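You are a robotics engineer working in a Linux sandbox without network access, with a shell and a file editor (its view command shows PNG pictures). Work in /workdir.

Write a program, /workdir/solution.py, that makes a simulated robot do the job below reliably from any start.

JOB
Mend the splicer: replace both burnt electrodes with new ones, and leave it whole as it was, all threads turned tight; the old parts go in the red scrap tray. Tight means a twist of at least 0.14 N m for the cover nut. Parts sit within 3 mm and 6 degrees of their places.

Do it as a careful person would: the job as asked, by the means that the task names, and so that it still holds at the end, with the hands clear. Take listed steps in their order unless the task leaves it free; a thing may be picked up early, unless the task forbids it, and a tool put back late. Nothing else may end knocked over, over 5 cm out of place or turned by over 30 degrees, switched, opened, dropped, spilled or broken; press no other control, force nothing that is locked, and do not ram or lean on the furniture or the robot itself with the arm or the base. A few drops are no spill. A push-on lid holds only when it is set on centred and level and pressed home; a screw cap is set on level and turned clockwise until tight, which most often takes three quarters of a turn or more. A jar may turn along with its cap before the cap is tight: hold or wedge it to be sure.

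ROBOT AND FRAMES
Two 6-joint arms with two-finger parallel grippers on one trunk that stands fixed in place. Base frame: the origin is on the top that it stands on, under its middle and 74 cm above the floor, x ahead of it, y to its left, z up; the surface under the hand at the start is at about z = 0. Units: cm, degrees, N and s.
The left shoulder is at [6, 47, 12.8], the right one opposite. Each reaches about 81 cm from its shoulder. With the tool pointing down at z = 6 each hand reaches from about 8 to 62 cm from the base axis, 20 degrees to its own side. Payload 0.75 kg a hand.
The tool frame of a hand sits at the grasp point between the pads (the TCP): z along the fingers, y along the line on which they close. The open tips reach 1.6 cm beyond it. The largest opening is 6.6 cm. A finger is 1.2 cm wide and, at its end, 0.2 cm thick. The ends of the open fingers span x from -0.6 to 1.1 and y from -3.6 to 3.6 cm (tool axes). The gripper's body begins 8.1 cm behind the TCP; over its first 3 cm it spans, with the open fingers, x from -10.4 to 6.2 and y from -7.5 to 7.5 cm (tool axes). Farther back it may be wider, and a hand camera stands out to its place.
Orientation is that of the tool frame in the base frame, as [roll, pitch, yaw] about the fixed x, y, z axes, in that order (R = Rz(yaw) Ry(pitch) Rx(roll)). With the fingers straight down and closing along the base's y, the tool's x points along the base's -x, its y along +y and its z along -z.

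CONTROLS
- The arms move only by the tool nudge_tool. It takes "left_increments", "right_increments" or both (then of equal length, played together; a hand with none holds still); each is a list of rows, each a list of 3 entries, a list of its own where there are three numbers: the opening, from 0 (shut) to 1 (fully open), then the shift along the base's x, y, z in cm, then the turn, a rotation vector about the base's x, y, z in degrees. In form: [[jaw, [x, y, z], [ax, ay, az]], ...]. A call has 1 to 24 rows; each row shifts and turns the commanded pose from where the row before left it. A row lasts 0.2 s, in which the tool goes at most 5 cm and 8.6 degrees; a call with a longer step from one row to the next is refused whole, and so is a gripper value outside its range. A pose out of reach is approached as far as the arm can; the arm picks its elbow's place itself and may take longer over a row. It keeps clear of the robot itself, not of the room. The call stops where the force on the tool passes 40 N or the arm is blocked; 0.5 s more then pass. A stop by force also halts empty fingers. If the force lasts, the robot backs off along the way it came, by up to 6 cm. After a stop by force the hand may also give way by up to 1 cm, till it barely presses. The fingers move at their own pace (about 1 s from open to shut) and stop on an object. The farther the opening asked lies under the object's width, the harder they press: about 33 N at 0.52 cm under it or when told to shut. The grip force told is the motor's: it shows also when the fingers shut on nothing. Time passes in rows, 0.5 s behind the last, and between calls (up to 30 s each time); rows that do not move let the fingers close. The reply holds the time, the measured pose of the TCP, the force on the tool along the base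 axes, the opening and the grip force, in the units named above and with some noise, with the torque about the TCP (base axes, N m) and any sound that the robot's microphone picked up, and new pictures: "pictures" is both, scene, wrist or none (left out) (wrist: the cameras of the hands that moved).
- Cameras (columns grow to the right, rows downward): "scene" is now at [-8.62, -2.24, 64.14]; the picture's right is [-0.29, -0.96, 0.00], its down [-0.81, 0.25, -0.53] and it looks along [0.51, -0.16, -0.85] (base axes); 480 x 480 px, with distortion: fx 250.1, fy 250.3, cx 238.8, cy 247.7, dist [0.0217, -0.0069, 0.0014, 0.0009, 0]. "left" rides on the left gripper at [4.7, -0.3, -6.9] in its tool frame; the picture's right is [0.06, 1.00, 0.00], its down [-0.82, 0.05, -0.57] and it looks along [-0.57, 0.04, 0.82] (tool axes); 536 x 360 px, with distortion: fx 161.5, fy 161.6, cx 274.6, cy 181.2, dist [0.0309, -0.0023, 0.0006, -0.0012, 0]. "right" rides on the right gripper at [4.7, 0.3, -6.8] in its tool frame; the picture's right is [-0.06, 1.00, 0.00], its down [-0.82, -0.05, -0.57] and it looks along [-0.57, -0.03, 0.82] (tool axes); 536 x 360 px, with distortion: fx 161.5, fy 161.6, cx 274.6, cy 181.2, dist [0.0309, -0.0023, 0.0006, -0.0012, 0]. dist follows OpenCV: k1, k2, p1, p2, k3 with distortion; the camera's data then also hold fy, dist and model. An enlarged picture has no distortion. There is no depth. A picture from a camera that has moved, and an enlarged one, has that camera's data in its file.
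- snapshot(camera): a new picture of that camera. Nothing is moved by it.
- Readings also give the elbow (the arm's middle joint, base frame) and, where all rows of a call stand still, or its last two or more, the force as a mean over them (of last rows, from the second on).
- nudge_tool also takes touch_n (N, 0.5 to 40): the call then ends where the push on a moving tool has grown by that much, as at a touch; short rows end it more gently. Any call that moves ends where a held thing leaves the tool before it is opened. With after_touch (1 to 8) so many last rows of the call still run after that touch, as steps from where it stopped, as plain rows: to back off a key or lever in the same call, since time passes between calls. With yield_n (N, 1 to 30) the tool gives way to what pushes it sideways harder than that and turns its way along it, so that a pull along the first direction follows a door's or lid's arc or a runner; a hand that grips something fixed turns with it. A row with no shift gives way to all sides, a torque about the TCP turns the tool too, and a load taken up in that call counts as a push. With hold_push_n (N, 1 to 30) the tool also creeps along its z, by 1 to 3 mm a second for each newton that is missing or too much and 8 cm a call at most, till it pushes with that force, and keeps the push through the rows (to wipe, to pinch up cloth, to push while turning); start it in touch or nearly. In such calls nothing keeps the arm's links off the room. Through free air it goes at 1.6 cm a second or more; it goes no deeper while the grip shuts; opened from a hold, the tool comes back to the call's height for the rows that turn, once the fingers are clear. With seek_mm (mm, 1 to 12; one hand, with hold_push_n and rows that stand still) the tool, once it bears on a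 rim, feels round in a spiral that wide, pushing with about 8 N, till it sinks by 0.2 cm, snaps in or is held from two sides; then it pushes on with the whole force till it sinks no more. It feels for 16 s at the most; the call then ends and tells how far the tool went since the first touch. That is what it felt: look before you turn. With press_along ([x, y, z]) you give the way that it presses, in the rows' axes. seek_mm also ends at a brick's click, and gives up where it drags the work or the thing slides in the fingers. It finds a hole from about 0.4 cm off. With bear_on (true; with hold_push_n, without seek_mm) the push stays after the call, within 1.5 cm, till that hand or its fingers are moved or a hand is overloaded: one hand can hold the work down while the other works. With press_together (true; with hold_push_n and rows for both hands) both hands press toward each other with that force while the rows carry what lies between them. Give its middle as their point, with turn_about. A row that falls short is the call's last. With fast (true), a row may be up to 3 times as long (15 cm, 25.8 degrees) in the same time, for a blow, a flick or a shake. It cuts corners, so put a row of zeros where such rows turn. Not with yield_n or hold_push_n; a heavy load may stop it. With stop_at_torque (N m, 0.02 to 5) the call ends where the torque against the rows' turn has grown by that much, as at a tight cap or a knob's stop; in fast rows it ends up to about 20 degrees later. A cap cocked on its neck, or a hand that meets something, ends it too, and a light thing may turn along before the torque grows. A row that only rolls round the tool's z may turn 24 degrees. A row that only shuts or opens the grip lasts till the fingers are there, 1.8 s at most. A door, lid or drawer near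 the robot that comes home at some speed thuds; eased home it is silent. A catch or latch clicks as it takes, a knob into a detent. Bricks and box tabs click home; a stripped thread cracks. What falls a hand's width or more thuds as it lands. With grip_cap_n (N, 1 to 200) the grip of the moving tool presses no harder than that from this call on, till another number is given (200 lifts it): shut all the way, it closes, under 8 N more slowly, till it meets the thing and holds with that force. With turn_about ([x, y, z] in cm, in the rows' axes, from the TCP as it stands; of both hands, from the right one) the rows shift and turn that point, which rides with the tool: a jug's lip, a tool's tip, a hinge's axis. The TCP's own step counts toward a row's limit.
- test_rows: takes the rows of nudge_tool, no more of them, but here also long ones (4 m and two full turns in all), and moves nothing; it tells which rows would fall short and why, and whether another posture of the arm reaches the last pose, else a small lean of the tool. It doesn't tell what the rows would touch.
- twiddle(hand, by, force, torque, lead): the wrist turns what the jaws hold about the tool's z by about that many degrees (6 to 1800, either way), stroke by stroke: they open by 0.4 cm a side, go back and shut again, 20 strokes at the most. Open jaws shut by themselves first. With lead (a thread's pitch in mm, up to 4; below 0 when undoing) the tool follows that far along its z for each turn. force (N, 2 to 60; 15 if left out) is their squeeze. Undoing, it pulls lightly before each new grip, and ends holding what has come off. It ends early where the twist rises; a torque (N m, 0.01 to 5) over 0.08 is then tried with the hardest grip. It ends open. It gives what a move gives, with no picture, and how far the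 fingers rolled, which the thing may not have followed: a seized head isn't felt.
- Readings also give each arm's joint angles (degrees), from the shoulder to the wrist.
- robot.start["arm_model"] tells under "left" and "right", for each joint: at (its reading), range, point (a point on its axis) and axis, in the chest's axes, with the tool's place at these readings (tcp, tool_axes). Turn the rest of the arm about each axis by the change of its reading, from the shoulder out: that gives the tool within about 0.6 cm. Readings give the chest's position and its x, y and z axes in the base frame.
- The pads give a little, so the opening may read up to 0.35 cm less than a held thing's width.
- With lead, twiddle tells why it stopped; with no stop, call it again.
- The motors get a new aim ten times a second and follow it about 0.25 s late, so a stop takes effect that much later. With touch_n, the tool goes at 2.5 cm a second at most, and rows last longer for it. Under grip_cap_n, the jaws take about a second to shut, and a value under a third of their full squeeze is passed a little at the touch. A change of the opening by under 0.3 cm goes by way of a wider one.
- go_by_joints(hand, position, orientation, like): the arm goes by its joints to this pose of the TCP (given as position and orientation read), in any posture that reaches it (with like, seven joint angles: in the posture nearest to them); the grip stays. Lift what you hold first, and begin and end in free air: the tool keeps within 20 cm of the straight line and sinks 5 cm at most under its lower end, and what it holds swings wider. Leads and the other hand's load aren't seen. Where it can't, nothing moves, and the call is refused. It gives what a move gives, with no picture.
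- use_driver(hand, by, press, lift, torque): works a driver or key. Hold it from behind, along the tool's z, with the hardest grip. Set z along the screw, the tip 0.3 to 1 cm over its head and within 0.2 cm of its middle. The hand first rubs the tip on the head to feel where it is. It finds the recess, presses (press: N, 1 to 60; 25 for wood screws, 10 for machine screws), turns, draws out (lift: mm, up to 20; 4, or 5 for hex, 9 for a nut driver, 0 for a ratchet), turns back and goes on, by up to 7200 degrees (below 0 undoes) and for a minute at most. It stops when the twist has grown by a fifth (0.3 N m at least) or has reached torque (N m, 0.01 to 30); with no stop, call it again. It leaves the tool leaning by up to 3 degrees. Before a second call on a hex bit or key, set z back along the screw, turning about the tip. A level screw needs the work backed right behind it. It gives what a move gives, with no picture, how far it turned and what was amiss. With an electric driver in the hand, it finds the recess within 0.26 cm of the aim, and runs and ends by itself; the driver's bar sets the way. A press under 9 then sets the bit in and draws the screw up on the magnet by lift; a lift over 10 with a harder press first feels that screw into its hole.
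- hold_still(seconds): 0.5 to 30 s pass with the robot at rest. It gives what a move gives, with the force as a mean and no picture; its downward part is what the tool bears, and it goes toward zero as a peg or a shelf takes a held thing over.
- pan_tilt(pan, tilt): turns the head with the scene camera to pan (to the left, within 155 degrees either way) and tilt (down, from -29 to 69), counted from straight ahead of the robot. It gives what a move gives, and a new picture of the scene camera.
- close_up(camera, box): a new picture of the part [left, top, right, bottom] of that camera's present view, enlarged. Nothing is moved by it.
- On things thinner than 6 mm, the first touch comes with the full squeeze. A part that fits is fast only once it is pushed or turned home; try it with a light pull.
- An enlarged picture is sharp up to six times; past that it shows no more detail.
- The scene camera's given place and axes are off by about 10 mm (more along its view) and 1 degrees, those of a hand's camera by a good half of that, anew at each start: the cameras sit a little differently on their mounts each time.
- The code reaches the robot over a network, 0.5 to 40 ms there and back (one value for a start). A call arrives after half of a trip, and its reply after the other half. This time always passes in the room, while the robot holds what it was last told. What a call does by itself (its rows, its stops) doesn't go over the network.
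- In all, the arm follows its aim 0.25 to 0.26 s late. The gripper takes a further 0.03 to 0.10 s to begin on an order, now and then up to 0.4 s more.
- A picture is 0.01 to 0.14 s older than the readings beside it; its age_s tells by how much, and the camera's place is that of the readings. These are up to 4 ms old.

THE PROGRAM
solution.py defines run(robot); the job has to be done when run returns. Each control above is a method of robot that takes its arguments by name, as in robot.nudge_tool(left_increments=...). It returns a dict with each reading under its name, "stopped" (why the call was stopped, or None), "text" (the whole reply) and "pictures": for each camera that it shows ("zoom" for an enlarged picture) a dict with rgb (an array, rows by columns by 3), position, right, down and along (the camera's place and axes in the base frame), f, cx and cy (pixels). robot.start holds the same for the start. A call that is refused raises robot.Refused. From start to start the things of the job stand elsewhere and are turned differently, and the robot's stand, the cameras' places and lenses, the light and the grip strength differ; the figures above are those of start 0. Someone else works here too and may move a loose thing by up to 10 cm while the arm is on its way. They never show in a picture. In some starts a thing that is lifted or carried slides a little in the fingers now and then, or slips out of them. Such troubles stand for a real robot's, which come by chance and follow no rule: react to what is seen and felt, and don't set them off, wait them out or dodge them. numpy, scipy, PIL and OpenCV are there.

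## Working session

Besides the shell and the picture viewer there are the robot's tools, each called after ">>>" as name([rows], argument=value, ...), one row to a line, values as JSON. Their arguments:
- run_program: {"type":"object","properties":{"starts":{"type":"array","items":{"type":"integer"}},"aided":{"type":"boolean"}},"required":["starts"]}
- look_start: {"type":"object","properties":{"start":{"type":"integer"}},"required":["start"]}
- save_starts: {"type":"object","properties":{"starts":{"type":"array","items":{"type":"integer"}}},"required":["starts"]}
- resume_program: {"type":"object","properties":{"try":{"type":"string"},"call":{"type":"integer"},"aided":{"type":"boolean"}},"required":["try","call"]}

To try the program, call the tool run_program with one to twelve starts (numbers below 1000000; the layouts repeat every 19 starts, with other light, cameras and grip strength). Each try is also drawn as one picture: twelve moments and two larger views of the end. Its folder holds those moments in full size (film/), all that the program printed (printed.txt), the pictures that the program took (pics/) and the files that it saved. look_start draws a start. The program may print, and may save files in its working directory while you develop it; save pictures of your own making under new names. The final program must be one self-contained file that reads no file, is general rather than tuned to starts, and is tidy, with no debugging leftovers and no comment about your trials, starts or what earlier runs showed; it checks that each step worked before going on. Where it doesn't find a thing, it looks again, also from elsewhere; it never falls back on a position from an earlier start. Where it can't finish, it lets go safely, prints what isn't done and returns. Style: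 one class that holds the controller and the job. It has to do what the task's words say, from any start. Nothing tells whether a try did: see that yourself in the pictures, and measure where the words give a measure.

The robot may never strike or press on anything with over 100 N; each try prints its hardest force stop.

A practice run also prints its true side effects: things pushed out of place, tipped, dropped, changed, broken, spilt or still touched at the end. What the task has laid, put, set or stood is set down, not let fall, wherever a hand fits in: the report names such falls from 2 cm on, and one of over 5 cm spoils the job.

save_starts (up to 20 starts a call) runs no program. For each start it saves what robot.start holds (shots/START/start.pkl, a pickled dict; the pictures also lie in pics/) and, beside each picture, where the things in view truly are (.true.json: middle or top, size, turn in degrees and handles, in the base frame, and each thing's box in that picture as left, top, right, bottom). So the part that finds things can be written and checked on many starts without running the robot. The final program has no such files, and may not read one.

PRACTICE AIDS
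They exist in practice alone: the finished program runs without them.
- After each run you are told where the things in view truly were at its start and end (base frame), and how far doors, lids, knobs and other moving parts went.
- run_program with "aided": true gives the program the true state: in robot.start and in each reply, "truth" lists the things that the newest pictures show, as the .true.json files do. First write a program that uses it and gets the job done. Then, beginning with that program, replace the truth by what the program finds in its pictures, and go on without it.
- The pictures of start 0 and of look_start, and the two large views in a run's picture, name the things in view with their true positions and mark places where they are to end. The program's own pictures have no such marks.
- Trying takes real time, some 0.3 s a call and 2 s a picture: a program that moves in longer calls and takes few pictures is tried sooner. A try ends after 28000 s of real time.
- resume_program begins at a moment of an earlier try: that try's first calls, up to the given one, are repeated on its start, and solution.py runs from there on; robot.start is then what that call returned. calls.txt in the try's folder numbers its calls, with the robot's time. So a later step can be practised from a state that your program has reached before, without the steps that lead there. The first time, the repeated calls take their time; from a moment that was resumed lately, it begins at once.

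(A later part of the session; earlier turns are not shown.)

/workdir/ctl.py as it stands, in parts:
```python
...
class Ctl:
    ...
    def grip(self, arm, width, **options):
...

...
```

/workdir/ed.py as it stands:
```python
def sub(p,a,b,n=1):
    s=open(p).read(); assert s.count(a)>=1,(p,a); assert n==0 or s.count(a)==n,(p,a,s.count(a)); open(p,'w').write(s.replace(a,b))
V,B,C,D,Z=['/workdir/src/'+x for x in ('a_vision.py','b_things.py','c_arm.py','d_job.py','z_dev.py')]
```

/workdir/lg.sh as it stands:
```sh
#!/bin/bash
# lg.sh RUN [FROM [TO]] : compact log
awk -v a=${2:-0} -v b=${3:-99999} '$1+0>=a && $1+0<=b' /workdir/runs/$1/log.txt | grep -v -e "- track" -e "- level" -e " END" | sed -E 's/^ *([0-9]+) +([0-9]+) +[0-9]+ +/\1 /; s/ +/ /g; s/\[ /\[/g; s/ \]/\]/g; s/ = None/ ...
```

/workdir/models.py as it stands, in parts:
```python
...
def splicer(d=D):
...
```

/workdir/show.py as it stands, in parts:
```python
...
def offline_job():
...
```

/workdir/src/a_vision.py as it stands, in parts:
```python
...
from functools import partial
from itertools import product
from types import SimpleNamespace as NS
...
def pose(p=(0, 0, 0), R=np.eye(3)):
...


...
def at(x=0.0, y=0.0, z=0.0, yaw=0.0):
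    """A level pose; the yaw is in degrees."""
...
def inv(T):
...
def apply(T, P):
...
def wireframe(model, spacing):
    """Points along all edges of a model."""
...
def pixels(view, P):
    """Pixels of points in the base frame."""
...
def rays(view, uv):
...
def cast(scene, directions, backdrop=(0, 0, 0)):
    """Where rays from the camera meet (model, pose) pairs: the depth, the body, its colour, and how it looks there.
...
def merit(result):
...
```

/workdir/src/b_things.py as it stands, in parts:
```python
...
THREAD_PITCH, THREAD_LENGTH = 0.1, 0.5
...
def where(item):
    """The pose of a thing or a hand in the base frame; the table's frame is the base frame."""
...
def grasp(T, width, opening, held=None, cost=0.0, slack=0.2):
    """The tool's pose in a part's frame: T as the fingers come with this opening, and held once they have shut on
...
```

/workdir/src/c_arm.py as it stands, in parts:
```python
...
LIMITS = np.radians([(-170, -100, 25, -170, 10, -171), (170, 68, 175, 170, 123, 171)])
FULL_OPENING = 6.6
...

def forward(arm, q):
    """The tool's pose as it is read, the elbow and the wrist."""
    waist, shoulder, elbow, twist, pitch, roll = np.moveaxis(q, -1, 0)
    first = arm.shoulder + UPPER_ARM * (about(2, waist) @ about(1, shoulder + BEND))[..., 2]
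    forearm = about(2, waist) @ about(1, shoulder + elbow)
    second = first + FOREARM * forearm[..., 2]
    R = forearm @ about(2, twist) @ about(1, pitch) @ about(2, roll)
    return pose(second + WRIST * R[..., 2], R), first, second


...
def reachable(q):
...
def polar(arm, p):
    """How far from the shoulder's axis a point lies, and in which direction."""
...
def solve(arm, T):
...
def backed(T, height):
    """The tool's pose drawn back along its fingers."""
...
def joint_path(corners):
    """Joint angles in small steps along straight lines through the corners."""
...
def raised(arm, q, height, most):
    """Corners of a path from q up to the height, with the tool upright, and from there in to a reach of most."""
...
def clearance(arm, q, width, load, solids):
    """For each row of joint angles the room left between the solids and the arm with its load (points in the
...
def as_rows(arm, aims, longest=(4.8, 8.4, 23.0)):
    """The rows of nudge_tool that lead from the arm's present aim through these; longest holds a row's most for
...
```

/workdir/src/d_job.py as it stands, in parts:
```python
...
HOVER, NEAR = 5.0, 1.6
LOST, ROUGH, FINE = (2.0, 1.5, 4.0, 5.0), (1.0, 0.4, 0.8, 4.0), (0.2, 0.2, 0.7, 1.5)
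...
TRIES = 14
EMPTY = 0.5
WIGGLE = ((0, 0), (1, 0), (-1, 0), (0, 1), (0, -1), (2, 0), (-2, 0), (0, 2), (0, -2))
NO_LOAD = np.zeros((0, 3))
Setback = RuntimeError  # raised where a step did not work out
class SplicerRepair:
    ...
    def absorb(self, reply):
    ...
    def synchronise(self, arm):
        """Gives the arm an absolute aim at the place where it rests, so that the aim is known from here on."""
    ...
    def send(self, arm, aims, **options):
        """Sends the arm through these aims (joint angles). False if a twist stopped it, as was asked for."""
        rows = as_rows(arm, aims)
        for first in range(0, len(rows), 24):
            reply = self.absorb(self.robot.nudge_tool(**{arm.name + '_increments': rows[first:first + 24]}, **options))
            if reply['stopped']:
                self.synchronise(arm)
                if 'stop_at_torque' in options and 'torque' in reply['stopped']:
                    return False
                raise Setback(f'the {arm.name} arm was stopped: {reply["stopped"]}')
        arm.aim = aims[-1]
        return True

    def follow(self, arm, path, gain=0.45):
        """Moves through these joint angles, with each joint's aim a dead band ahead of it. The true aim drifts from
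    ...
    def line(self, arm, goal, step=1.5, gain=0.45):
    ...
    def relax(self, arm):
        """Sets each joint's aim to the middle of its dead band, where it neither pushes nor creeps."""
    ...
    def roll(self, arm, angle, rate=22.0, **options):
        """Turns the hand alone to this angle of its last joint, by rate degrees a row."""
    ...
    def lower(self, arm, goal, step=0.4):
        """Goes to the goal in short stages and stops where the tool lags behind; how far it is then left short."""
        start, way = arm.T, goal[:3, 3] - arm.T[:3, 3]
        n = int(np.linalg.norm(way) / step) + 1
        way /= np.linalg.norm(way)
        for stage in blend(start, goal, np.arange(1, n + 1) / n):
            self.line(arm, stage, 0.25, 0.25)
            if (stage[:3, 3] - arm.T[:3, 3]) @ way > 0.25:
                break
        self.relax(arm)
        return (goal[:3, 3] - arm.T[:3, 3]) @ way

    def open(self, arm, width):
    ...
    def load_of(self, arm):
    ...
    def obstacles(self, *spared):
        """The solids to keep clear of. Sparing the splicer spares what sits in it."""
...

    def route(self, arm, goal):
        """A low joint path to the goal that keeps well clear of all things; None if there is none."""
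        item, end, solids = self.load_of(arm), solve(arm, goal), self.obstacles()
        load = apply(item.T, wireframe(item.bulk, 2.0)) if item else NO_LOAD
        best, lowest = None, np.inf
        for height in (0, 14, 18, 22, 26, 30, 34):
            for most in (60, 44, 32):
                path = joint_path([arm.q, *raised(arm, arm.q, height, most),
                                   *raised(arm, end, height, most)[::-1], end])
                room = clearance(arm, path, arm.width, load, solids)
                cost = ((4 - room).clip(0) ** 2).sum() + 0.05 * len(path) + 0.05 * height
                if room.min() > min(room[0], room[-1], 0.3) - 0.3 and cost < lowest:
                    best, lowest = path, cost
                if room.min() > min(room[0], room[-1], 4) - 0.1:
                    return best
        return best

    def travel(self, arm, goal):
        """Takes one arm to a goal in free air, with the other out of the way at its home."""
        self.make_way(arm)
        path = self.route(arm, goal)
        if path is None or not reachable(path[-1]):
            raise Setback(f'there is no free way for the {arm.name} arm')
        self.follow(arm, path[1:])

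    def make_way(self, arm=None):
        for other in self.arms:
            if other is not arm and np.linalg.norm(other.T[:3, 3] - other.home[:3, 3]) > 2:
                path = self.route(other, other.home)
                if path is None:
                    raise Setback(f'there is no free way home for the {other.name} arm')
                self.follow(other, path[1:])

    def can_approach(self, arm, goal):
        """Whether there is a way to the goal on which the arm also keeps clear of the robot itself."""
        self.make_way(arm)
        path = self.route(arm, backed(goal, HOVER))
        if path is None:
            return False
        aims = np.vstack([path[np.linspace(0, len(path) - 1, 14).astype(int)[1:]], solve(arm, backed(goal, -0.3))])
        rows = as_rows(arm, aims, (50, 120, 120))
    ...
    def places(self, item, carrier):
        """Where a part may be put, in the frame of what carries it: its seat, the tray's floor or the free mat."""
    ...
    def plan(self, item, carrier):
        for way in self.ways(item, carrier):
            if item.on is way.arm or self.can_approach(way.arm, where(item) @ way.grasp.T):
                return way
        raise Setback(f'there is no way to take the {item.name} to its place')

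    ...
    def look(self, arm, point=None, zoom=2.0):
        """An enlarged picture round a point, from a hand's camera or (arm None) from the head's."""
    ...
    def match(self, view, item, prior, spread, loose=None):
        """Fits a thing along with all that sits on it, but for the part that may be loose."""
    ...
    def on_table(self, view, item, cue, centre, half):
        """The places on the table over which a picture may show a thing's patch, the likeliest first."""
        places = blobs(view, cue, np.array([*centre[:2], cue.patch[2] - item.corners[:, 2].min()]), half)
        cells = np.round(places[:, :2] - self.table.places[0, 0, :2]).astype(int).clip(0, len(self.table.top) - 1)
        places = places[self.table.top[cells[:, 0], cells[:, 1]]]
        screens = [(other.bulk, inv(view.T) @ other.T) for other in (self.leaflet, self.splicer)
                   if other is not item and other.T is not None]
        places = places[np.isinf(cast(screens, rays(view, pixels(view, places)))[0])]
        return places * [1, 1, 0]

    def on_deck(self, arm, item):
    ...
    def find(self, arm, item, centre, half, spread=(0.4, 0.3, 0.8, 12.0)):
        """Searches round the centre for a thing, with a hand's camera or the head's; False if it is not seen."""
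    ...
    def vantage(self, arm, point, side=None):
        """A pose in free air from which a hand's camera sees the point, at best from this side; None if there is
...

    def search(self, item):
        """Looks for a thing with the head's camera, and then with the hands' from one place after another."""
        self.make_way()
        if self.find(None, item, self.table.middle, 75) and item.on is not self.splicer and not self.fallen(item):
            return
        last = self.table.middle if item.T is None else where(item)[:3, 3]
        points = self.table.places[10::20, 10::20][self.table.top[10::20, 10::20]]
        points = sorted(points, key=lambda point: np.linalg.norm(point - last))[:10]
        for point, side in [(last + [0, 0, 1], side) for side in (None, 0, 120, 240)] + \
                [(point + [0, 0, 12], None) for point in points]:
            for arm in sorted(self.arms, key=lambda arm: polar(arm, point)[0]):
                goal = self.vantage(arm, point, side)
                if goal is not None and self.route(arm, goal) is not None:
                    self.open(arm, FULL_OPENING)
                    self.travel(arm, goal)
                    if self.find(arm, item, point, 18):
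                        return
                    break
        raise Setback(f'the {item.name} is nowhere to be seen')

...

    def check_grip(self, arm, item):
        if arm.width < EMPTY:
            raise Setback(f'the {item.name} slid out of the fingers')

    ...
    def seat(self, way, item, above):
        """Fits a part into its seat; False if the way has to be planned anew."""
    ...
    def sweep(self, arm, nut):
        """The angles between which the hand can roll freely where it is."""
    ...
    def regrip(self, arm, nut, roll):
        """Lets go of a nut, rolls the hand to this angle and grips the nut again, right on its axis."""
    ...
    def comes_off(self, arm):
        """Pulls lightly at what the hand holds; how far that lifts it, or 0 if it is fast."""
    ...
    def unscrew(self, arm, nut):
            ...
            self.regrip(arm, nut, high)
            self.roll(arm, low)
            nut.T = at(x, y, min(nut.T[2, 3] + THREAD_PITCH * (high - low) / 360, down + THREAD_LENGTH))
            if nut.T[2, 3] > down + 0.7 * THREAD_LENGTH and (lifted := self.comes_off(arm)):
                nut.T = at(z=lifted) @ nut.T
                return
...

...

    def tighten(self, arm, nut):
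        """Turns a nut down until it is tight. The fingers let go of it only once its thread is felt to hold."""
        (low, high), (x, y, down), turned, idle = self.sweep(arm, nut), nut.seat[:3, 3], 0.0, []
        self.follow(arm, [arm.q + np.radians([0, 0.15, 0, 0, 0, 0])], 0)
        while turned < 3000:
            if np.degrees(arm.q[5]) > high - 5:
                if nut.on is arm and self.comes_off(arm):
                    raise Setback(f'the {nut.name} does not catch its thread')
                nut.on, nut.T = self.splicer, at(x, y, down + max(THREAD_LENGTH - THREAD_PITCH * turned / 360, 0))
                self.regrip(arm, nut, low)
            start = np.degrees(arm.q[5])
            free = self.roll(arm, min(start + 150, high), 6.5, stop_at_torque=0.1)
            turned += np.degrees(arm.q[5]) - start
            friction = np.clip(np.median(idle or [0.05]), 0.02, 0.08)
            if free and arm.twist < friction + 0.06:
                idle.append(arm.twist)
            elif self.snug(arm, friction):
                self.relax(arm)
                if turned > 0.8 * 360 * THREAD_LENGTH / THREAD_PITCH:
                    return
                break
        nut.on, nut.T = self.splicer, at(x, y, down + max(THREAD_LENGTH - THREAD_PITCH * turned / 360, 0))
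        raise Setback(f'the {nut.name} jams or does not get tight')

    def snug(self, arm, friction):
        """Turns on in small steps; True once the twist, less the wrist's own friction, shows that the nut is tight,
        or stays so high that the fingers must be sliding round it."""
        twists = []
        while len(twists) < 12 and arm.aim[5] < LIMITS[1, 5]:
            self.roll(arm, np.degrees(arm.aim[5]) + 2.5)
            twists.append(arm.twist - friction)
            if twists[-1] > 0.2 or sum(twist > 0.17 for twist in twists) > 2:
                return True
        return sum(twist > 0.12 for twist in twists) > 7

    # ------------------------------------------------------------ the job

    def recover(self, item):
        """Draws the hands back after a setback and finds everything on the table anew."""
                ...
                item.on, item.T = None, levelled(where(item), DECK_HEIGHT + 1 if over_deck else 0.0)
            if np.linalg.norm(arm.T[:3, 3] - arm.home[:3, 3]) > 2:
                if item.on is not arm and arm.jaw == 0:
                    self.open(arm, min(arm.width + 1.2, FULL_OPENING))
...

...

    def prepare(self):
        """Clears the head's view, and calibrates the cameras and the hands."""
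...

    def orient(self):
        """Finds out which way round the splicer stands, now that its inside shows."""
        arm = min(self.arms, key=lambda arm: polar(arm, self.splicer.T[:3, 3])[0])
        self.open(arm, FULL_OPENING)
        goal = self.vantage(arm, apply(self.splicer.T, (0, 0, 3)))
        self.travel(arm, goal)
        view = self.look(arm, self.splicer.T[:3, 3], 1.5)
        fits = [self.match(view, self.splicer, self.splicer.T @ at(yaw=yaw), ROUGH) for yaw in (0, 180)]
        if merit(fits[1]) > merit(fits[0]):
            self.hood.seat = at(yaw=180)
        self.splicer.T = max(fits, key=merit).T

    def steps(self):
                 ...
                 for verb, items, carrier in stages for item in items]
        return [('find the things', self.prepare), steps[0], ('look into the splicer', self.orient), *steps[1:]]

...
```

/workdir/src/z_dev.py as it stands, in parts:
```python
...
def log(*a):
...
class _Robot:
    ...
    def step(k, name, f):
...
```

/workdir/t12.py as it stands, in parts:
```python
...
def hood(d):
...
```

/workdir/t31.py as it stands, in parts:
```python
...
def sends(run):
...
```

```bash
cd /workdir && W=190 ./lg.sh 042_start50 215 530 | grep -v -e "travel" -e "settle" -e "lower" | head -90; python3 show.py 042_start50 54r 55r 56r 57r 58r 59r 60r 61r 62r c=3 w=480
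```

```text
215 < find = True on None [38.37 -51.92 -0.04 0.23 0.67 90.95]
215 > search first cover nut
215 > find None first cover nut [26.56 -5.29 0.] 75
217 match v58 splicer q 0.82 d 0.1 [40.33 -13.33 9.45 -0.06 0.97 102.67] shift [0.04 0. -0.03]
218 < find = True on splicer [-6.78 -3.94 1.4 -14.79 108.64 6.84]
220 > find right first cover nut [45.67 -19.06 11.87] 18
222 match v61 splicer q 0.83 d 4.2 [40.6 -13.41 10.1 0.3 -0.13 103.1] shift [0.27 -0.09 0.65]
223 < find = True on splicer [-5.73 -4.12 1.07 10.5 -88.43 9.96]
224 - plan first cover nut None = 
224 > pick first cover nut
228 match v63 splicer q 0.89 d 2.4 [41.09 -13.42 10.47 0.36 -1.22 102.44] shift [0.49 -0.01 0.38]
228 match v63 first cover nut q 0.62 d 12.7 [45.31 -16.9 12.12 87.38 -59.46 82.98] shift [-1.04 1.25 0.63]
230 match v64 first cover nut q 0.70 d 3.2 [45.68 -17.67 12.17 91.31 -61.47 81.32] shift [0.38 -0.77 0.04]
237 SETBACK in shut right first cover nut g2.1 : the fingers did not get hold of the first cover nut
237 > recover first cover nut
239 > survey [7]
243 > find None splicer [41.09 -13.42 10.47] 14
245 < find = True on None [40.28 -13.32 9.48 0.06 0.73 102.75]
245 > find None scrap tray [34.88 22.09 -0.96] 14
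247 < find = True on None [34.88 22.09 -0.95 -1.01 0.17 -89.65]
247 > find None el holder [47.27 18.21 -0.11] 14
249 < find = True on None [47.27 18.2 -0.11 -0.98 0.46 -89.34]
249 > find None first new el [47.35 9.11 -0.06] 14
251 < find = True on None [47.35 9.11 -0.06 0.1 0. -132.01]
251 > find None second new el [39.15 9.72 -0.04] 14
253 < find = True on None [39.13 9.71 -0.01 -0.12 0.09 176.61]
253 > find None wind hood [38.62 -37.21 -0.58] 14
255 < find = True on None [38.6 -37.2 -0.56 -0.58 0.73 0.08]
255 > find None mirror bridge [38.37 -51.92 -0.04] 14
257 < find = True on None [38.36 -51.9 -0.02 0.24 0.66 90.97]
257 > search first cover nut
257 > find None first cover nut [26.57 -5.28 0.] 75
259 match v81 splicer q 0.83 d 0.1 [40.33 -13.33 9.44 -0.05 0.96 102.67] shift [0.05 -0. -0.04]
273 < find = True on splicer [4.15 2.28 1.67 -140.75 -2.27 -108.62]
275 > find right first cover nut [37.21 -9.76 12.1] 18
277 match v97 splicer q 0.89 d 3.5 [40.71 -13.38 10.08 -0.3 0.12 103.02] shift [0.37 -0.05 0.64]
281 < find = True on splicer [1.39 -1.6 3.5 -5.12 0.01 3.27]
282 - plan first cover nut None = 
282 > pick first cover nut
285 match v102 splicer q 0.89 d 0.3 [40.85 -13.42 10.19 -0.47 -0.29 102.79] shift [0.14 -0.04 0.11]
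285 match v102 first cover nut q 0.80 d 3.9 [42.92 -11.92 13.41 -1.92 -5.24 104.44] shift [0.86 -0.22 -0.29]
287 match v103 first cover nut q 0.72 d 0.6 [43.11 -11.8 13.11 0.47 -6.38 104.75] shift [0.19 0.12 -0.3]
294 SETBACK in shut right first cover nut g2.1 : the fingers did not get hold of the first cover nut
294 > recover first cover nut
296 > survey [7]
299 > find None splicer [40.85 -13.42 10.19] 14
301 < find = True on None [40.28 -13.32 9.48 0.05 0.73 102.74]
301 > find None scrap tray [34.88 22.09 -0.95] 14
303 < find = True on None [34.88 22.09 -0.95 -1.01 0.17 -89.63]
303 > find None el holder [47.27 18.2 -0.11] 14
305 < find = True on None [47.27 18.2 -0.11 -0.99 0.47 -89.34]
305 > find None first new el [47.35 9.11 -0.06] 14
307 < find = True on None [47.35 9.11 -0.06 0.1 0.01 -131.98]
307 > find None second new el [39.13 9.71 -0.01] 14
309 < find = True on None [39.13 9.72 -0.01 -0.12 0.08 176.61]
309 > find None wind hood [38.6 -37.2 -0.56] 14
311 < find = True on None [38.57 -37.17 -0.52 -0.58 0.76 0.06]
311 > find None mirror bridge [38.36 -51.9 -0.02] 14
313 < find = True on None [38.36 -51.9 -0.02 0.22 0.7 90.97]
313 > search first cover nut
313 > find None first cover nut [26.54 -5.29 0.] 75
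315 match v120 splicer q 0.82 d 0.1 [40.32 -13.32 9.45 -0.05 0.95 102.67] shift [0.04 0. -0.03]
316 < find = True on splicer [2.57 -0.73 3.49 5.52 -0.68 0.12]
318 > find right first cover nut [40.5 -10.62 13.91] 18
320 match v123 splicer q 0.83 d 3.3 [40.71 -13.4 10.09 -0.58 0.49 103.23] shift [0.39 -0.08 0.64]
322 < find = True on splicer [-1.27 -0.3 1.19 -51.61 -55.57 -77.89]
323 - plan first cover nut None = 
323 > pick first cover nut
326 match v126 splicer q 0.85 d 0.2 [40.75 -13.64 9.96 -0.51 0.37 102.32] shift [0.05 -0.24 -0.13]
326 match v126 first cover nut q 0.70 d 0.1 [41.34 -14.79 11.25 9.83 -67.89 8.56] shift [0.02 0.01 0.08]
328 match v127 first cover nut q 0.44 d 1.4 [41.7 -14.66 11.62 9.05 -68.31 3.99] shift [0.36 0.13 0.37]
328 SETBACK in pick first cover nut : the first cover nut is not where it was
328 > recover first cover nut
329 > survey [7]
332 > find None splicer [40.75 -13.64 9.96] 14
334 < find = True on None [40.29 -13.32 9.48 0.02 0.75 102.74]
334 > find None scrap tray [34.88 22.09 -0.95] 14
336 < find = True on None [34.88 22.09 -0.95 -1.01 0.18 -89.63]
336 > find None el holder [47.27 18.2 -0.11] 14
338 < find = True on None [47.3 18.22 -0.15 -1.01 0.37 -89.4]
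338 > find None first new el [47.35 9.11 -0.06] 14
340 < find = True on None [47.35 9.11 -0.06 0.1 0.01 -131.95]
340 > find None second new el [39.13 9.72 -0.01] 14
342 < find = True on None [39.13 9.71 -0.01 -0.12 0.09 176.64]
342 > find None wind hood [38.57 -37.17 -0.52] 14
344 < find = True on None [38.58 -37.18 -0.54 -0.6 0.74 0.12]
344 > find None mirror bridge [38.36 -51.9 -0.02] 14
346 < find = True on None [38.37 -51.91 -0.02 0.25 0.67 90.96]
346 > search first cover nut
346 > find None first cover nut [26.58 -5.37 0.] 75
/workdir/pics/m24.png
```

View /workdir/pics/m24.png

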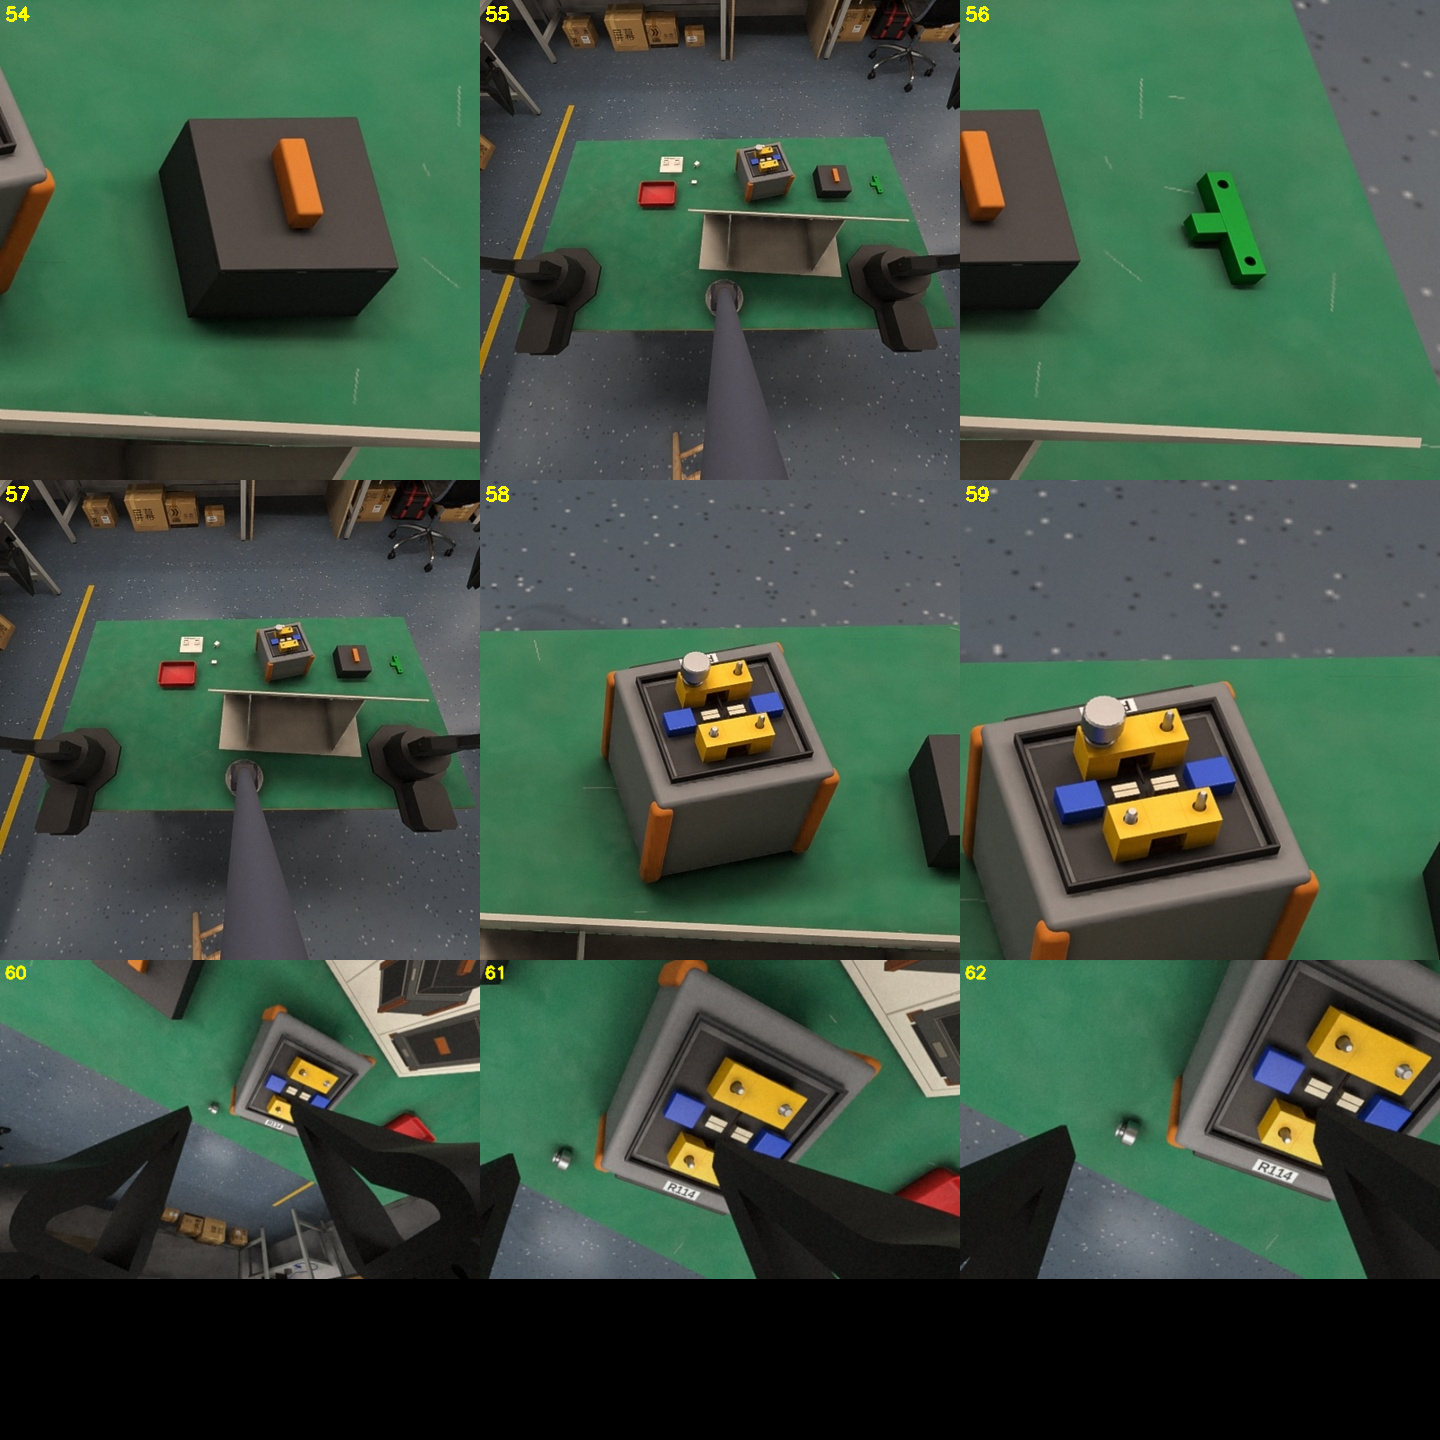

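```bash
cd /workdir && cat t43.py t31.py; python3 t43.py 042 | cut -c1-260
```

```text
import re,glob,sys
for run in sorted(glob.glob('runs/%s_*'%sys.argv[1])):
    inside=False; yaw=None; seq=[]; idle=[]; wait=False
    for l in open(run+'/log.txt'):
        if '> tighten' in l: inside=True; seq=[]; idle=[]
        m=re.search(r'match v\d+ splicer .*? q [\d.]+ d [\d.]+ \[(.*?)\]',l)
        if m:
            p=[float(x) for x in m.group(1).split()]
            if wait: print(run[-2:],'idle %.3f'%(sum(idle)/max(len(idle),1)),' '.join(seq[:14]),'| dyaw %.1f dxy %.2f %.2f'%((p[5]-yaw[5]+180)%360-180,p[0]-yaw[0],p[1]-yaw[1])); wait=False
            yaw=p
        if inside:
            m=re.search(r'roll \w+ ([-\d.]+) (6.50 )?= (\w+) w ([\d.]+) tw ([-\d.]+) q5 ([-\d.]+) lag ([-\d.]+)',l)
            if m and m.group(1)!='-150':
                if m.group(2): 
                    if m.group(3)=='True' and float(m.group(5))<.1: idle.append(float(m.group(5)))
                    else: seq.append('S' if m.group(3)=='False' else 'E%s'%m.group(5))
                else: seq.append('%s/%.1f'%(m.group(5)[1:],float(m.group(7))))
            if '< seat' in l or 'SETBACK' in l: inside=False; wait=True
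from show import *
import sys
def sends(run):
    out=[]
    with open(f'/workdir/runs/{run}/sends.pkl','rb') as f:
        try:
            while 1: out.append(pickle.load(f))
        except EOFError: pass
    return out
if __name__=='__main__':
    job=offline_job(); A={a.name:a for a in job.arms}
    for c,name,aim0,q0,aims,q,jaw,w,F,M,ja in sends(sys.argv[1]):
        if int(sys.argv[2])<=c<=int(sys.argv[3]):
            a=A[name]; print(c,name[0],'n',len(aims),'aim',forward(a,aims[-1])[0][:3,3],'got',forward(a,q)[0][:3,3],'dq',np.degrees(aims[-1]-q).round(1),'w',w,'F',F,'M',M)
40 idle 0.035 .07/0.1 .04/0.2 .02/0.3 .03/0.0 .04/0.2 .03/0.1 .01/0.1 .05/0.3 .05/0.3 E0.12 .09/0.7 .13/0.8 .13/0.7 .15/1.1 | dyaw -0.2 dxy -0.01 -0.08
40 idle 0.024 E0.11 .00/-0.0 .08/0.2 .04/0.5 .02/0.1 .06/0.4 .05/0.2 .09/0.4 .00/-0.0 .03/0.1 E0.13 .05/1.0 .13/1.0 .12/1.1 | dyaw -0.2 dxy 0.04 -0.03
42 idle 0.041 S .15/1.2 .23/1.2 .23/1.5 .23/1.4 | dyaw -0.1 dxy 0.03 0.04
42 idle 0.045 S .20/1.3 .27/1.9 | dyaw -0.2 dxy -0.03 -0.05
46 idle 0.038 S .19/1.4 .25/1.6 | dyaw -0.6 dxy 0.04 0.02
46 idle 0.035 S .19/1.3 .20/1.7 .22/1.5 .19/1.3 .26/1.7 | dyaw -0.9 dxy 0.01 -0.05
47 idle 0.048 S .17/1.3 .16/1.3 .22/1.5 .22/1.4 .13/1.2 .15/1.4 .13/1.1 .14/0.8 .08/0.7 .15/1.2 .14/1.1 .19/1.3 E0.11 | dyaw 35.8 dxy 5.46 -0.29
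47 idle 0.040 S .16/1.2 .15/1.0 .20/1.2 .17/1.2 .20/1.4 .16/1.4 .18/1.4 .14/1.2 .13/1.0 .15/1.0 .10/0.7 .11/0.9 E0.21 | dyaw 3.1 dxy 0.34 -0.20
47 idle 0.037 S .20/1.4 .24/1.5 .16/1.4 .22/1.3 .17/1.3 .15/0.9 .13/1.1 .12/0.8 .11/0.8 .13/1.1 .18/1.0 .23/1.5 | dyaw 0.3 dxy 0.02 0.04
47 idle 0.037 S .10/1.1 .17/1.2 .17/0.9 .25/1.4 | dyaw -0.1 dxy 0.02 -0.04
49 idle 0.028 S .18/1.6 .18/1.8 .14/1.2 .19/1.5 .22/1.7 .25/1.8 | dyaw -0.1 dxy 0.00 0.01
49 idle 0.044 S .20/1.9 .24/1.9 .27/2.0 | dyaw 0.0 dxy -0.02 -0.01
51 idle 0.038 S .14/1.1 .19/1.1 .20/1.3 .22/1.6 .27/1.4 | dyaw -0.0 dxy -0.01 -0.04
51 idle 0.039 S .18/1.2 .18/1.3 .15/1.3 .18/1.4 .21/1.2 .20/1.7 .26/1.7 | dyaw -0.3 dxy -0.02 -0.10
53 idle 0.043 S .15/1.2 .18/1.2 .21/1.6 .22/1.8 .26/1.9 | dyaw 0.1 dxy -0.05 0.03
53 idle 0.041 S .18/1.3 .16/1.3 .17/1.4 .22/1.6 .25/1.6 | dyaw 0.1 dxy 0.02 -0.03
54 idle 0.055 S .21/1.6 .24/1.8 .23/1.7 .25/1.4 | dyaw -0.3 dxy 0.03 0.05
54 idle 0.060 E0.10 S .17/1.2 .21/1.3 .23/1.6 .19/1.6 .21/1.7 .27/1.7 .31/2.0 | dyaw -0.1 dxy 0.06 0.01
55 idle 0.048 S .22/1.5 .19/1.4 .16/1.2 .15/1.0 .17/1.0 .15/1.2 .24/1.2 .21/1.6 .26/1.8 | dyaw -0.0 dxy 0.02 0.03
55 idle 0.037 .04/0.7 .04/0.3 .05/0.7 .06/0.5 .07/0.8 .07/0.6 .10/0.4 .01/0.4 .03/0.6 E0.15 .16/0.9 .14/0.8 .15/1.1 .14/1.0 | dyaw -0.2 dxy 0.01 -0.03
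56 idle 0.032 S .16/1.5 .17/1.7 .23/1.6 .26/1.8 | dyaw -0.5 dxy 0.03 0.08
56 idle 0.040 .10/0.8 .06/0.2 .05/0.4 .08/0.9 .06/0.8 .03/0.5 .06/0.6 .04/0.9 .02/0.6 .01/0.3 .08/0.6 .06/0.8 S .22/1.7 | dyaw -0.0 dxy -0.01 0.05
```

```bash
cd /workdir && cp -r src src_v2 && python3 - <<'E'
from ed import *
# 1. on_table: only what stands before the place hides it
sub(D,"""        places = places[np.isinf(cast(screens, rays(view, pixels(view, places)))[0])]
        return places * [1, 1, 0]
""","""        depth = apply(inv(view.T), places)[:, 2]
        return places[cast(screens, rays(view, pixels(view, places)))[0] > depth + 2] * [1, 1, 0]
""")
# 3. lower
sub(D,"""        \"\"\"Goes to the goal in short stages and stops where the tool lags behind; how far it is then left short.\"\"\"
""","""        \"\"\"Goes to the goal in short stages; how far short of it the tool meets something. A tool that lags behind
        is given a push, since its joints may merely stick.\"\"\"
""")
sub(D,"""            if (stage[:3, 3] - arm.T[:3, 3]) @ way > 0.25:
                break
        self.relax(arm)
        return (goal[:3, 3] - arm.T[:3, 3]) @ way
""","""            reached = arm.T[:3, 3]
            if (stage[:3, 3] - reached) @ way > 0.25:
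                self.line(arm, pose(0.3 * way) @ stage, 0.25, 0)
                if (arm.T[:3, 3] - reached) @ way < 0.12:
                    break
                reached = arm.T[:3, 3]
        self.relax(arm)
        return (goal[:3, 3] - reached) @ way
""")
E
cat > t44.py <<'E'
# progress of the reading during relax after a lower that met something
from t31 import *
import re
job=offline_job(); A={a.name:a for a in job.arms}
out=[]
for run in sorted(glob.glob('runs/042_*')):
    S={s[0]:s for s in sends(run[5:])}
    for l in open(run+'/log.txt'):
        m=re.search(r'^ *(\d+).* - lower (\w+) .*?\] ([\d.]+ )?= ([-\d.]+) calls (\d+)',l)
        if m and float(m.group(4))>0.2:
            c=int(m.group(1)); a=A[m.group(2)]
            z=lambda c:forward(a,S[c][5])[0][2,3]; za=lambda c:forward(a,S[c][4][-1])[0][2,3]
            if c-2 in S: out.append((float(m.group(3) or .4),float(m.group(4)),z(c)-z(c-1),z(c-1)-z(c-2),za(c-1)-za(c-2)))
out=np.array(out)
for st in (0.32,.4,.5):
    o=out[out[:,0]==st]; print(st,len(o),'relax dz',np.percentile(o[:,2],[0,10,50,90,100]),'last stage dz',np.percentile(o[:,3],[0,10,50,90,100]))
E
python3 t44.py
```

```text
0.32 88 relax dz [-0.01 -0.    0.01  0.01  0.07] last stage dz [-0.23 -0.08 -0.01  0.    0.01]
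0.4 93 relax dz [-0.04 -0.    0.01  0.03  0.07] last stage dz [-0.31 -0.14 -0.05 -0.02  0.01]
0.5 3 relax dz [-0.03 -0.03 -0.01  0.14  0.18] last stage dz [-0.26 -0.26 -0.26 -0.19 -0.17]
```

```bash
cd /workdir && python3 - <<'E'
from ed import *
# 5. routes are tested; send notices when it is off course
sub(D,"""        rows = as_rows(arm, aims)
        for first in range(0, len(rows), 24):
            reply = self.absorb(self.robot.nudge_tool(**{arm.name + '_increments': rows[first:first + 24]}, **options))
            if reply['stopped']:
                self.synchronise(arm)
                if 'stop_at_torque' in options and 'torque' in reply['stopped']:
                    return False
                raise Setback(f'the {arm.name} arm was stopped: {reply["stopped"]}')
        arm.aim = aims[-1]
""","""        rows, due = as_rows(arm, aims), forward(arm, arm.aim)[0][:3, 3]
        for chunk in (rows[first:first + 24] for first in range(0, len(rows), 24)):
            reply = self.absorb(self.robot.nudge_tool(**{arm.name + '_increments': chunk}, **options))
            due = due + np.sum([shift for _, shift, _ in chunk], 0)
            if reply['stopped'] or np.linalg.norm(arm.T[:3, 3] - due) > 4:
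                self.synchronise(arm)
                if 'stop_at_torque' in options and 'torque' in str(reply['stopped']):
                    return False
                raise Setback(f'the {arm.name} arm was stopped: {reply["stopped"] or "it fell short"}')
        arm.aim = aims[-1]
""")
sub(D,"""    def route(self, arm, goal):
        \"\"\"A low joint path to the goal that keeps well clear of all things; None if there is none.\"\"\"
        item, end, solids = self.load_of(arm), solve(arm, goal), self.obstacles()
        load = apply(item.T, wireframe(item.bulk, 2.0)) if item else NO_LOAD
        best, lowest = None, np.inf
        for height in (0, 14, 18, 22, 26, 30, 34):
            for most in (60, 44, 32):
                path = joint_path([arm.q, *raised(arm, arm.q, height, most),
                                   *raised(arm, end, height, most)[::-1], end])
                room = clearance(arm, path, arm.width, load, solids)
                cost = ((4 - room).clip(0) ** 2).sum() + 0.05 * len(path) + 0.05 * height
                if room.min() > min(room[0], room[-1], 0.3) - 0.3 and cost < lowest:
                    best, lowest = path, cost
                if room.min() > min(room[0], room[-1], 4) - 0.1:
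                    return best
        return best

    def travel(self, arm, goal):
        \"\"\"Takes one arm to a goal in free air, with the other out of the way at its home.\"\"\"
        self.make_way(arm)
        path = self.route(arm, goal)
        if path is None or not reachable(path[-1]):
            raise Setback(f'there is no free way for the {arm.name} arm')
        self.follow(arm, path[1:])

    def make_way(self, arm=None):
        for other in self.arms:
            if other is not arm and np.linalg.norm(other.T[:3, 3] - other.home[:3, 3]) > 2:
                path = self.route(other, other.home)
                if path is None:
                    raise Setback(f'there is no free way home for the {other.name} arm')
                self.follow(other, path[1:])

    def can_approach(self, arm, goal):
        \"\"\"Whether there is a way to the goal on which the arm also keeps clear of the robot itself.\"\"\"
        self.make_way(arm)
        path = self.route(arm, backed(goal, HOVER))
        if path is None:
            return False
        aims = np.vstack([path[np.linspace(0, len(path) - 1, 14).astype(int)[1:]], solve(arm, backed(goal, -0.3))])
        rows = as_rows(arm, aims, (50, 120, 120))
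        return 'fall short' not in self.robot.test_rows(**{arm.name + '_increments': rows})['text']
""","""    def paths(self, arm, end):
        \"\"\"Joint paths to these joint angles that keep clear of all things: the low and roomy ones first.\"\"\"
        item, solids, found = self.load_of(arm), self.obstacles(), []
        load = apply(item.T, wireframe(item.bulk, 2.0)) if item else NO_LOAD
        for height, most in product((0, 14, 18, 22, 26, 30, 34), (60, 44, 32)):
            path = joint_path([arm.q, *raised(arm, arm.q, height, most), *raised(arm, end, height, most)[::-1], end])
            room = clearance(arm, path, arm.width, load, solids)
            if room.min() > min(room[0], room[-1], 0.3) - 0.3:
                found.append((((4 - room).clip(0) ** 2).sum() + 0.05 * len(path) + 0.05 * height, path))
                found.sort(key=lambda entry: entry[0])
            if room.min() > min(room[0], room[-1], 4) - 0.1:
                yield found.pop(0)[1]
        yield from (path for _, path in found)

    def route(self, arm, goal, onward=0.0):
        \"\"\"A joint path to the goal on which the arm also keeps clear of the robot itself, and from whose end it can
        go onward along its fingers; None if there is none.\"\"\"
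        end, beyond = solve(arm, goal), solve(arm, backed(goal, -onward))
        for path in islice(self.paths(arm, end), 12 if reachable(end) else 0):
            aims = np.vstack([path[np.linspace(0, len(path) - 1, 16).astype(int)[1:]], beyond])
            rows = as_rows(arm, aims, (50, 120, 120))
            if 'fall short' not in self.robot.test_rows(**{arm.name + '_increments': rows})['text']:
                return path
        return None

    def go(self, arm, goal):
        path = self.route(arm, goal)
        if path is None:
            raise Setback(f'there is no free way for the {arm.name} arm')
        self.follow(arm, path[1:])

    def make_way(self, arm=None):
        \"\"\"Takes all other arms to their homes.\"\"\"
        for other in self.arms:
            if other is not arm and not at_home(other):
                self.go(other, other.home)

    def travel(self, arm, goal):
        self.make_way(arm)
        self.go(arm, goal)

    def can_approach(self, arm, goal):
        self.make_way(arm)
        return self.route(arm, backed(goal, HOVER), HOVER + 0.3) is not None
""")
sub(V,"from itertools import product","from itertools import islice, product")
sub(C,"""def forward(arm, q):""","""def at_home(arm):
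    return np.linalg.norm(arm.T[:3, 3] - arm.home[:3, 3]) < 2


def forward(arm, q):""")
sub(D,"""            if np.linalg.norm(arm.T[:3, 3] - arm.home[:3, 3]) > 2:
                if item.on""","""            if not at_home(arm):
                if item.on""")
sub(D,"""            if item.on is way.arm or self.can_approach(way.arm, where(item) @ way.grasp.T):
                return way
""","""            if (item.on is way.arm or self.can_approach(way.arm, where(item) @ way.grasp.T)) and (
                    self.can_approach(way.arm, where(way.carrier) @ way.place @ way.grasp.held)):
                return way
""")
# 4. tightening
sub(D,"""    def check_grip(self, arm, item):
        if arm.width < EMPTY:
""","""    def check_grip(self, arm, item, least=EMPTY):
        if arm.width < least:
""")
sub(D,"""            self.roll(arm, low)
            nut.T""","""            self.roll(arm, low)
            self.check_grip(arm, nut, KNURL)
            nut.T""")
sub(D,"EMPTY = 0.5\n","EMPTY, KNURL = 0.5, 1.85  # the least openings at which the fingers hold anything, and a nut by its head\nTIGHT = 0.14\n")
i=open(D).read(); a=i.index("    def tighten(self"); b=i.index("    # ------------------------------------------------------------ the job")
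open(D,'w').write(i[:a]+'''    def tighten(self, arm, nut):
        """Turns a nut down until it is tight. The fingers let go of it only once its thread is felt to hold; if they
        slide round it before it is clearly tight, they take a new grip."""
        (low, high), (x, y, down) = self.sweep(arm, nut), nut.seat[:3, 3]
        turned, idle, borne, stalled = 0.0, [], [], False
        self.follow(arm, [arm.q + np.radians([0, 0.15, 0, 0, 0, 0])], 0)
        while turned < 3000 and len(borne) < 4 and max(borne, default=0) < TIGHT + 0.025:
            if stalled or np.degrees(arm.q[5]) > high - 5:
                if nut.on is arm and self.comes_off(arm):
                    raise Setback(f'the {nut.name} does not catch its thread')
                nut.on, nut.T = self.splicer, at(x, y, down + max(THREAD_LENGTH - THREAD_PITCH * turned / 360, 0))
                self.regrip(arm, nut, low)
            start, friction = np.degrees(arm.q[5]), np.clip(np.median(idle or [0.05]), 0.02, 0.08)
            if not stalled and self.roll(arm, min(start + 150, high), 6.5, stop_at_torque=0.1) \\
                    and arm.twist < friction + 0.06:
                idle.append(arm.twist)
            elif stalled := (twist := self.snug(arm) - friction) > 0.08:
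                borne.append(twist)
            turned += np.degrees(arm.q[5]) - start
            self.check_grip(arm, nut, KNURL)
        self.relax(arm)
        nut.on, nut.T = self.splicer, at(x, y, down + max(THREAD_LENGTH - THREAD_PITCH * turned / 360, 0))
        if max(borne, default=0) < TIGHT or nut.T[2, 3] > down + 0.2 * THREAD_LENGTH:
            raise Setback(f'the {nut.name} jams or does not get tight')

    def snug(self, arm):
        """Turns on in small steps, until the twist is ample or the fingers must be sliding; the highest twist."""
        twists = [0.0, arm.twist]
        while len(twists) < 14 and np.mean(twists[-2:]) < TIGHT + 0.09 and arm.aim[5] < LIMITS[1, 5]:
            self.roll(arm, np.degrees(arm.aim[5]) + 2.5)
            twists = sorted([*twists, arm.twist])
        return np.mean(twists[-2:])

'''+i[b:])
# retries of the steps that only look
sub(D,"""    def prepare(self):""","""    def insist(self, step):
        \"\"\"Takes a step that moves no part, and after a setback takes it anew.\"\"\"
        for _ in range(3):
            with suppress(Setback):
                return step()
            with suppress(Setback):
                self.recover(self.splicer)
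        step()

    def prepare(self):""")
sub(D,"""        return [('find the things', self.prepare), steps[0], ('look into the splicer', self.orient), *steps[1:]]""",
"""        return [('find the things', partial(self.insist, self.prepare)), steps[0],
                ('look into the splicer', partial(self.insist, self.orient)), *steps[1:]]""")
sub(D,"""        arm = min(self.arms, key=lambda arm: polar(arm, self.splicer.T[:3, 3])[0])
        self.open(arm, FULL_OPENING)
        goal = self.vantage(arm, apply(self.splicer.T, (0, 0, 3)))
        self.travel(arm, goal)
        view = self.look(arm, self.splicer.T[:3, 3], 1.5)
        fits = [self.match(view, self.splicer, self.splicer.T @ at(yaw=yaw), ROUGH) for yaw in (0, 180)]
        if merit(fits[1]) > merit(fits[0]):
            self.hood.seat = at(yaw=180)
        self.splicer.T = max(fits, key=merit).T
""","""        view = self.look(self.peer(apply(self.splicer.T, (0, 0, 3))), self.splicer.T[:3, 3], 1.5)
        fits = [self.match(view, self.splicer, self.splicer.T @ at(yaw=yaw), ROUGH) for yaw in (0, 180)]
        best = max(fits, key=merit)
        if best.quality < 0.65:
            raise Setback('the inside of the splicer is not seen')
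        self.splicer.T, self.hood.seat = best.T, at(yaw=0 if best is fits[0] else 180)
""")
sub(D,"""    def search(self, item):
        \"\"\"Looks for a thing with the head's camera, and then with the hands' from one place after another.\"\"\"
""","""    def peer(self, point, side=None):
        \"\"\"Takes the nearest hand that can get there to a vantage over the point; that arm, or None.\"\"\"
        for arm in sorted(self.arms, key=lambda arm: polar(arm, point)[0]):
            goal = self.vantage(arm, point, side)
            self.make_way(arm)
            if goal is not None and self.route(arm, goal) is not None:
                self.open(arm, FULL_OPENING)
                self.go(arm, goal)
                return arm
        return None

    def search(self, item):
        \"\"\"Looks for a thing with the head's camera, and then with the hands' from one place after another.\"\"\"
""")
sub(D,"""        for point, side in [(last + [0, 0, 1], side) for side in (None, 0, 120, 240)] + \\
                [(point + [0, 0, 12], None) for point in points]:
            for arm in sorted(self.arms, key=lambda arm: polar(arm, point)[0]):
                goal = self.vantage(arm, point, side)
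                if goal is not None and self.route(arm, goal) is not None:
                    self.open(arm, FULL_OPENING)
                    self.travel(arm, goal)
                    if self.find(arm, item, point, 18):
                        return
                    break
""","""        close = [] if item.T is None else [(last + [0, 0, 1], side) for side in (None, 0, 120, 240)]
        for point, side in close + [(point + [0, 0, 12], None) for point in points]:
            arm = self.peer(point, side)
            if arm and self.find(arm, item, point, 18):
                return
""")
E
grep -n "match v[0-9]* splicer (1.0" runs/042_*/log.txt | head -0; for r in runs/042_*; do awk '/> orient/{f=1} f&&/match/{print $0} /< orient|===== 3/{f=0}' $r/log.txt | sed -E 's/.* q ([0-9.]+) d ([0-9.]+).*/\1\/\2/' | tr '\n' ' '; echo; done; grep -h "test_rows" runs/042_*/log.txt runs/038_*/log.txt | head -8 | cut -c1-220; grep -h REFUSED runs/0[34]*/log.txt | head
```

```text
0.93/1.1 0.75/1.0 
0.92/0.2 0.69/0.1 
0.90/1.0 0.69/1.1 
0.91/0.1 0.75/0.1 
0.94/0.1 0.76/0.1 
0.73/0.4 0.91/0.4 
0.93/1.5 0.70/1.3 
0.68/0.3 0.89/0.8 
0.93/1.6 0.71/0.9 
0.71/0.4 0.93/0.3 
0.93/0.2 0.77/0.2 

 513  722 1087   test_rows right hand would fall short: row 14 (row 14: the arm would meet the robot's body; short by 1.6 cm and 0.0 degrees; no clear posture reaches the last p
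 514  722 1088   test_rows right hand would fall short: row 14 (row 14: the arm would meet the robot's body; short by 1.6 cm and 0.0 degrees; no clear posture reaches the last p
 496  677  958   test_rows right hand would fall short: row 14 (row 14: the arm would meet the robot's body; short by 1.8 cm and 0.0 degrees; no clear posture reaches the last p
 523  672  977   test_rows right hand would fall short: row 14 (row 14: the arm would meet the robot's body; short by 2.0 cm and 0.0 degrees; no clear posture reaches the last p
 524  672  977   test_rows right hand would fall short: row 14 (row 14: the arm would meet the robot's body; short by 2.5 cm and 0.0 degrees; no clear posture reaches the last p
 525  672  977   test_rows right hand would fall short: row 14 (row 14: the arm would meet the robot's body; short by 1.1 cm and 0.0 degrees; no clear posture reaches the last p
 526  672  978   test_rows right hand would fall short: row 14 (row 14: the arm would meet the robot's body; short by 1.4 cm and 0.0 degrees; no clear posture reaches the last p
 527  672  978   test_rows right hand would fall short: row 14 (row 14: the arm would meet the robot's body; short by 0.8 cm and 0.0 degrees; no clear posture reaches the last p
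```

```bash
cd /workdir && grep -h "test_rows" runs/0*/log.txt | cut -c18-220 | sed -E 's/[0-9.]+/N/g' | sort | uniq -c; grep -rh "no clear posture" runs/0[0-2]*/printed.txt | head -3 | cut -c1-400
```

```text
      3 test_rows left hand would fall short: row N (row N: the arm would meet the robot's body; short by N cm and N degrees; no clear posture reaches the last po
     12 test_rows right hand would fall short: row N (row N: the arm would meet the robot's body; short by N cm and N degrees; no clear posture reaches the last p
{'stopped': None, 'text': "right hand would fall short: row 2, 3, 4 (row 2: the arm would meet the robot's body; short by 8.2 cm and 0.0 degrees; no clear posture reaches the last pose from here)", 'right hand would fall short': "row 2, 3, 4 (row 2: the arm would meet the robot's body; short by 8.2 cm and 0.0 degrees; no clear posture reaches the last pose from here)", 'truth': [{'name': 'splicer 
{'stopped': None, 'text': "right hand would fall short: row 2, 3, 4 (row 2: the arm would meet the robot's body; short by 8.3 cm and 0.0 degrees; no clear posture reaches the last pose from here)", 'right hand would fall short': "row 2, 3, 4 (row 2: the arm would meet the robot's body; short by 8.3 cm and 0.0 degrees; no clear posture reaches the last pose from here)", 'truth': [{'name': 'splicer 
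{'stopped': None, 'text': "right hand would fall short: row 2, 3, 4 (row 2: the arm would meet the robot's body; short by 8.3 cm and 0.0 degrees; no clear posture reaches the last pose from here)", 'right hand would fall short': "row 2, 3, 4 (row 2: the arm would meet the robot's body; short by 8.3 cm and 0.0 degrees; no clear posture reaches the last pose from here)", 'truth': [{'name': 'splicer 
```

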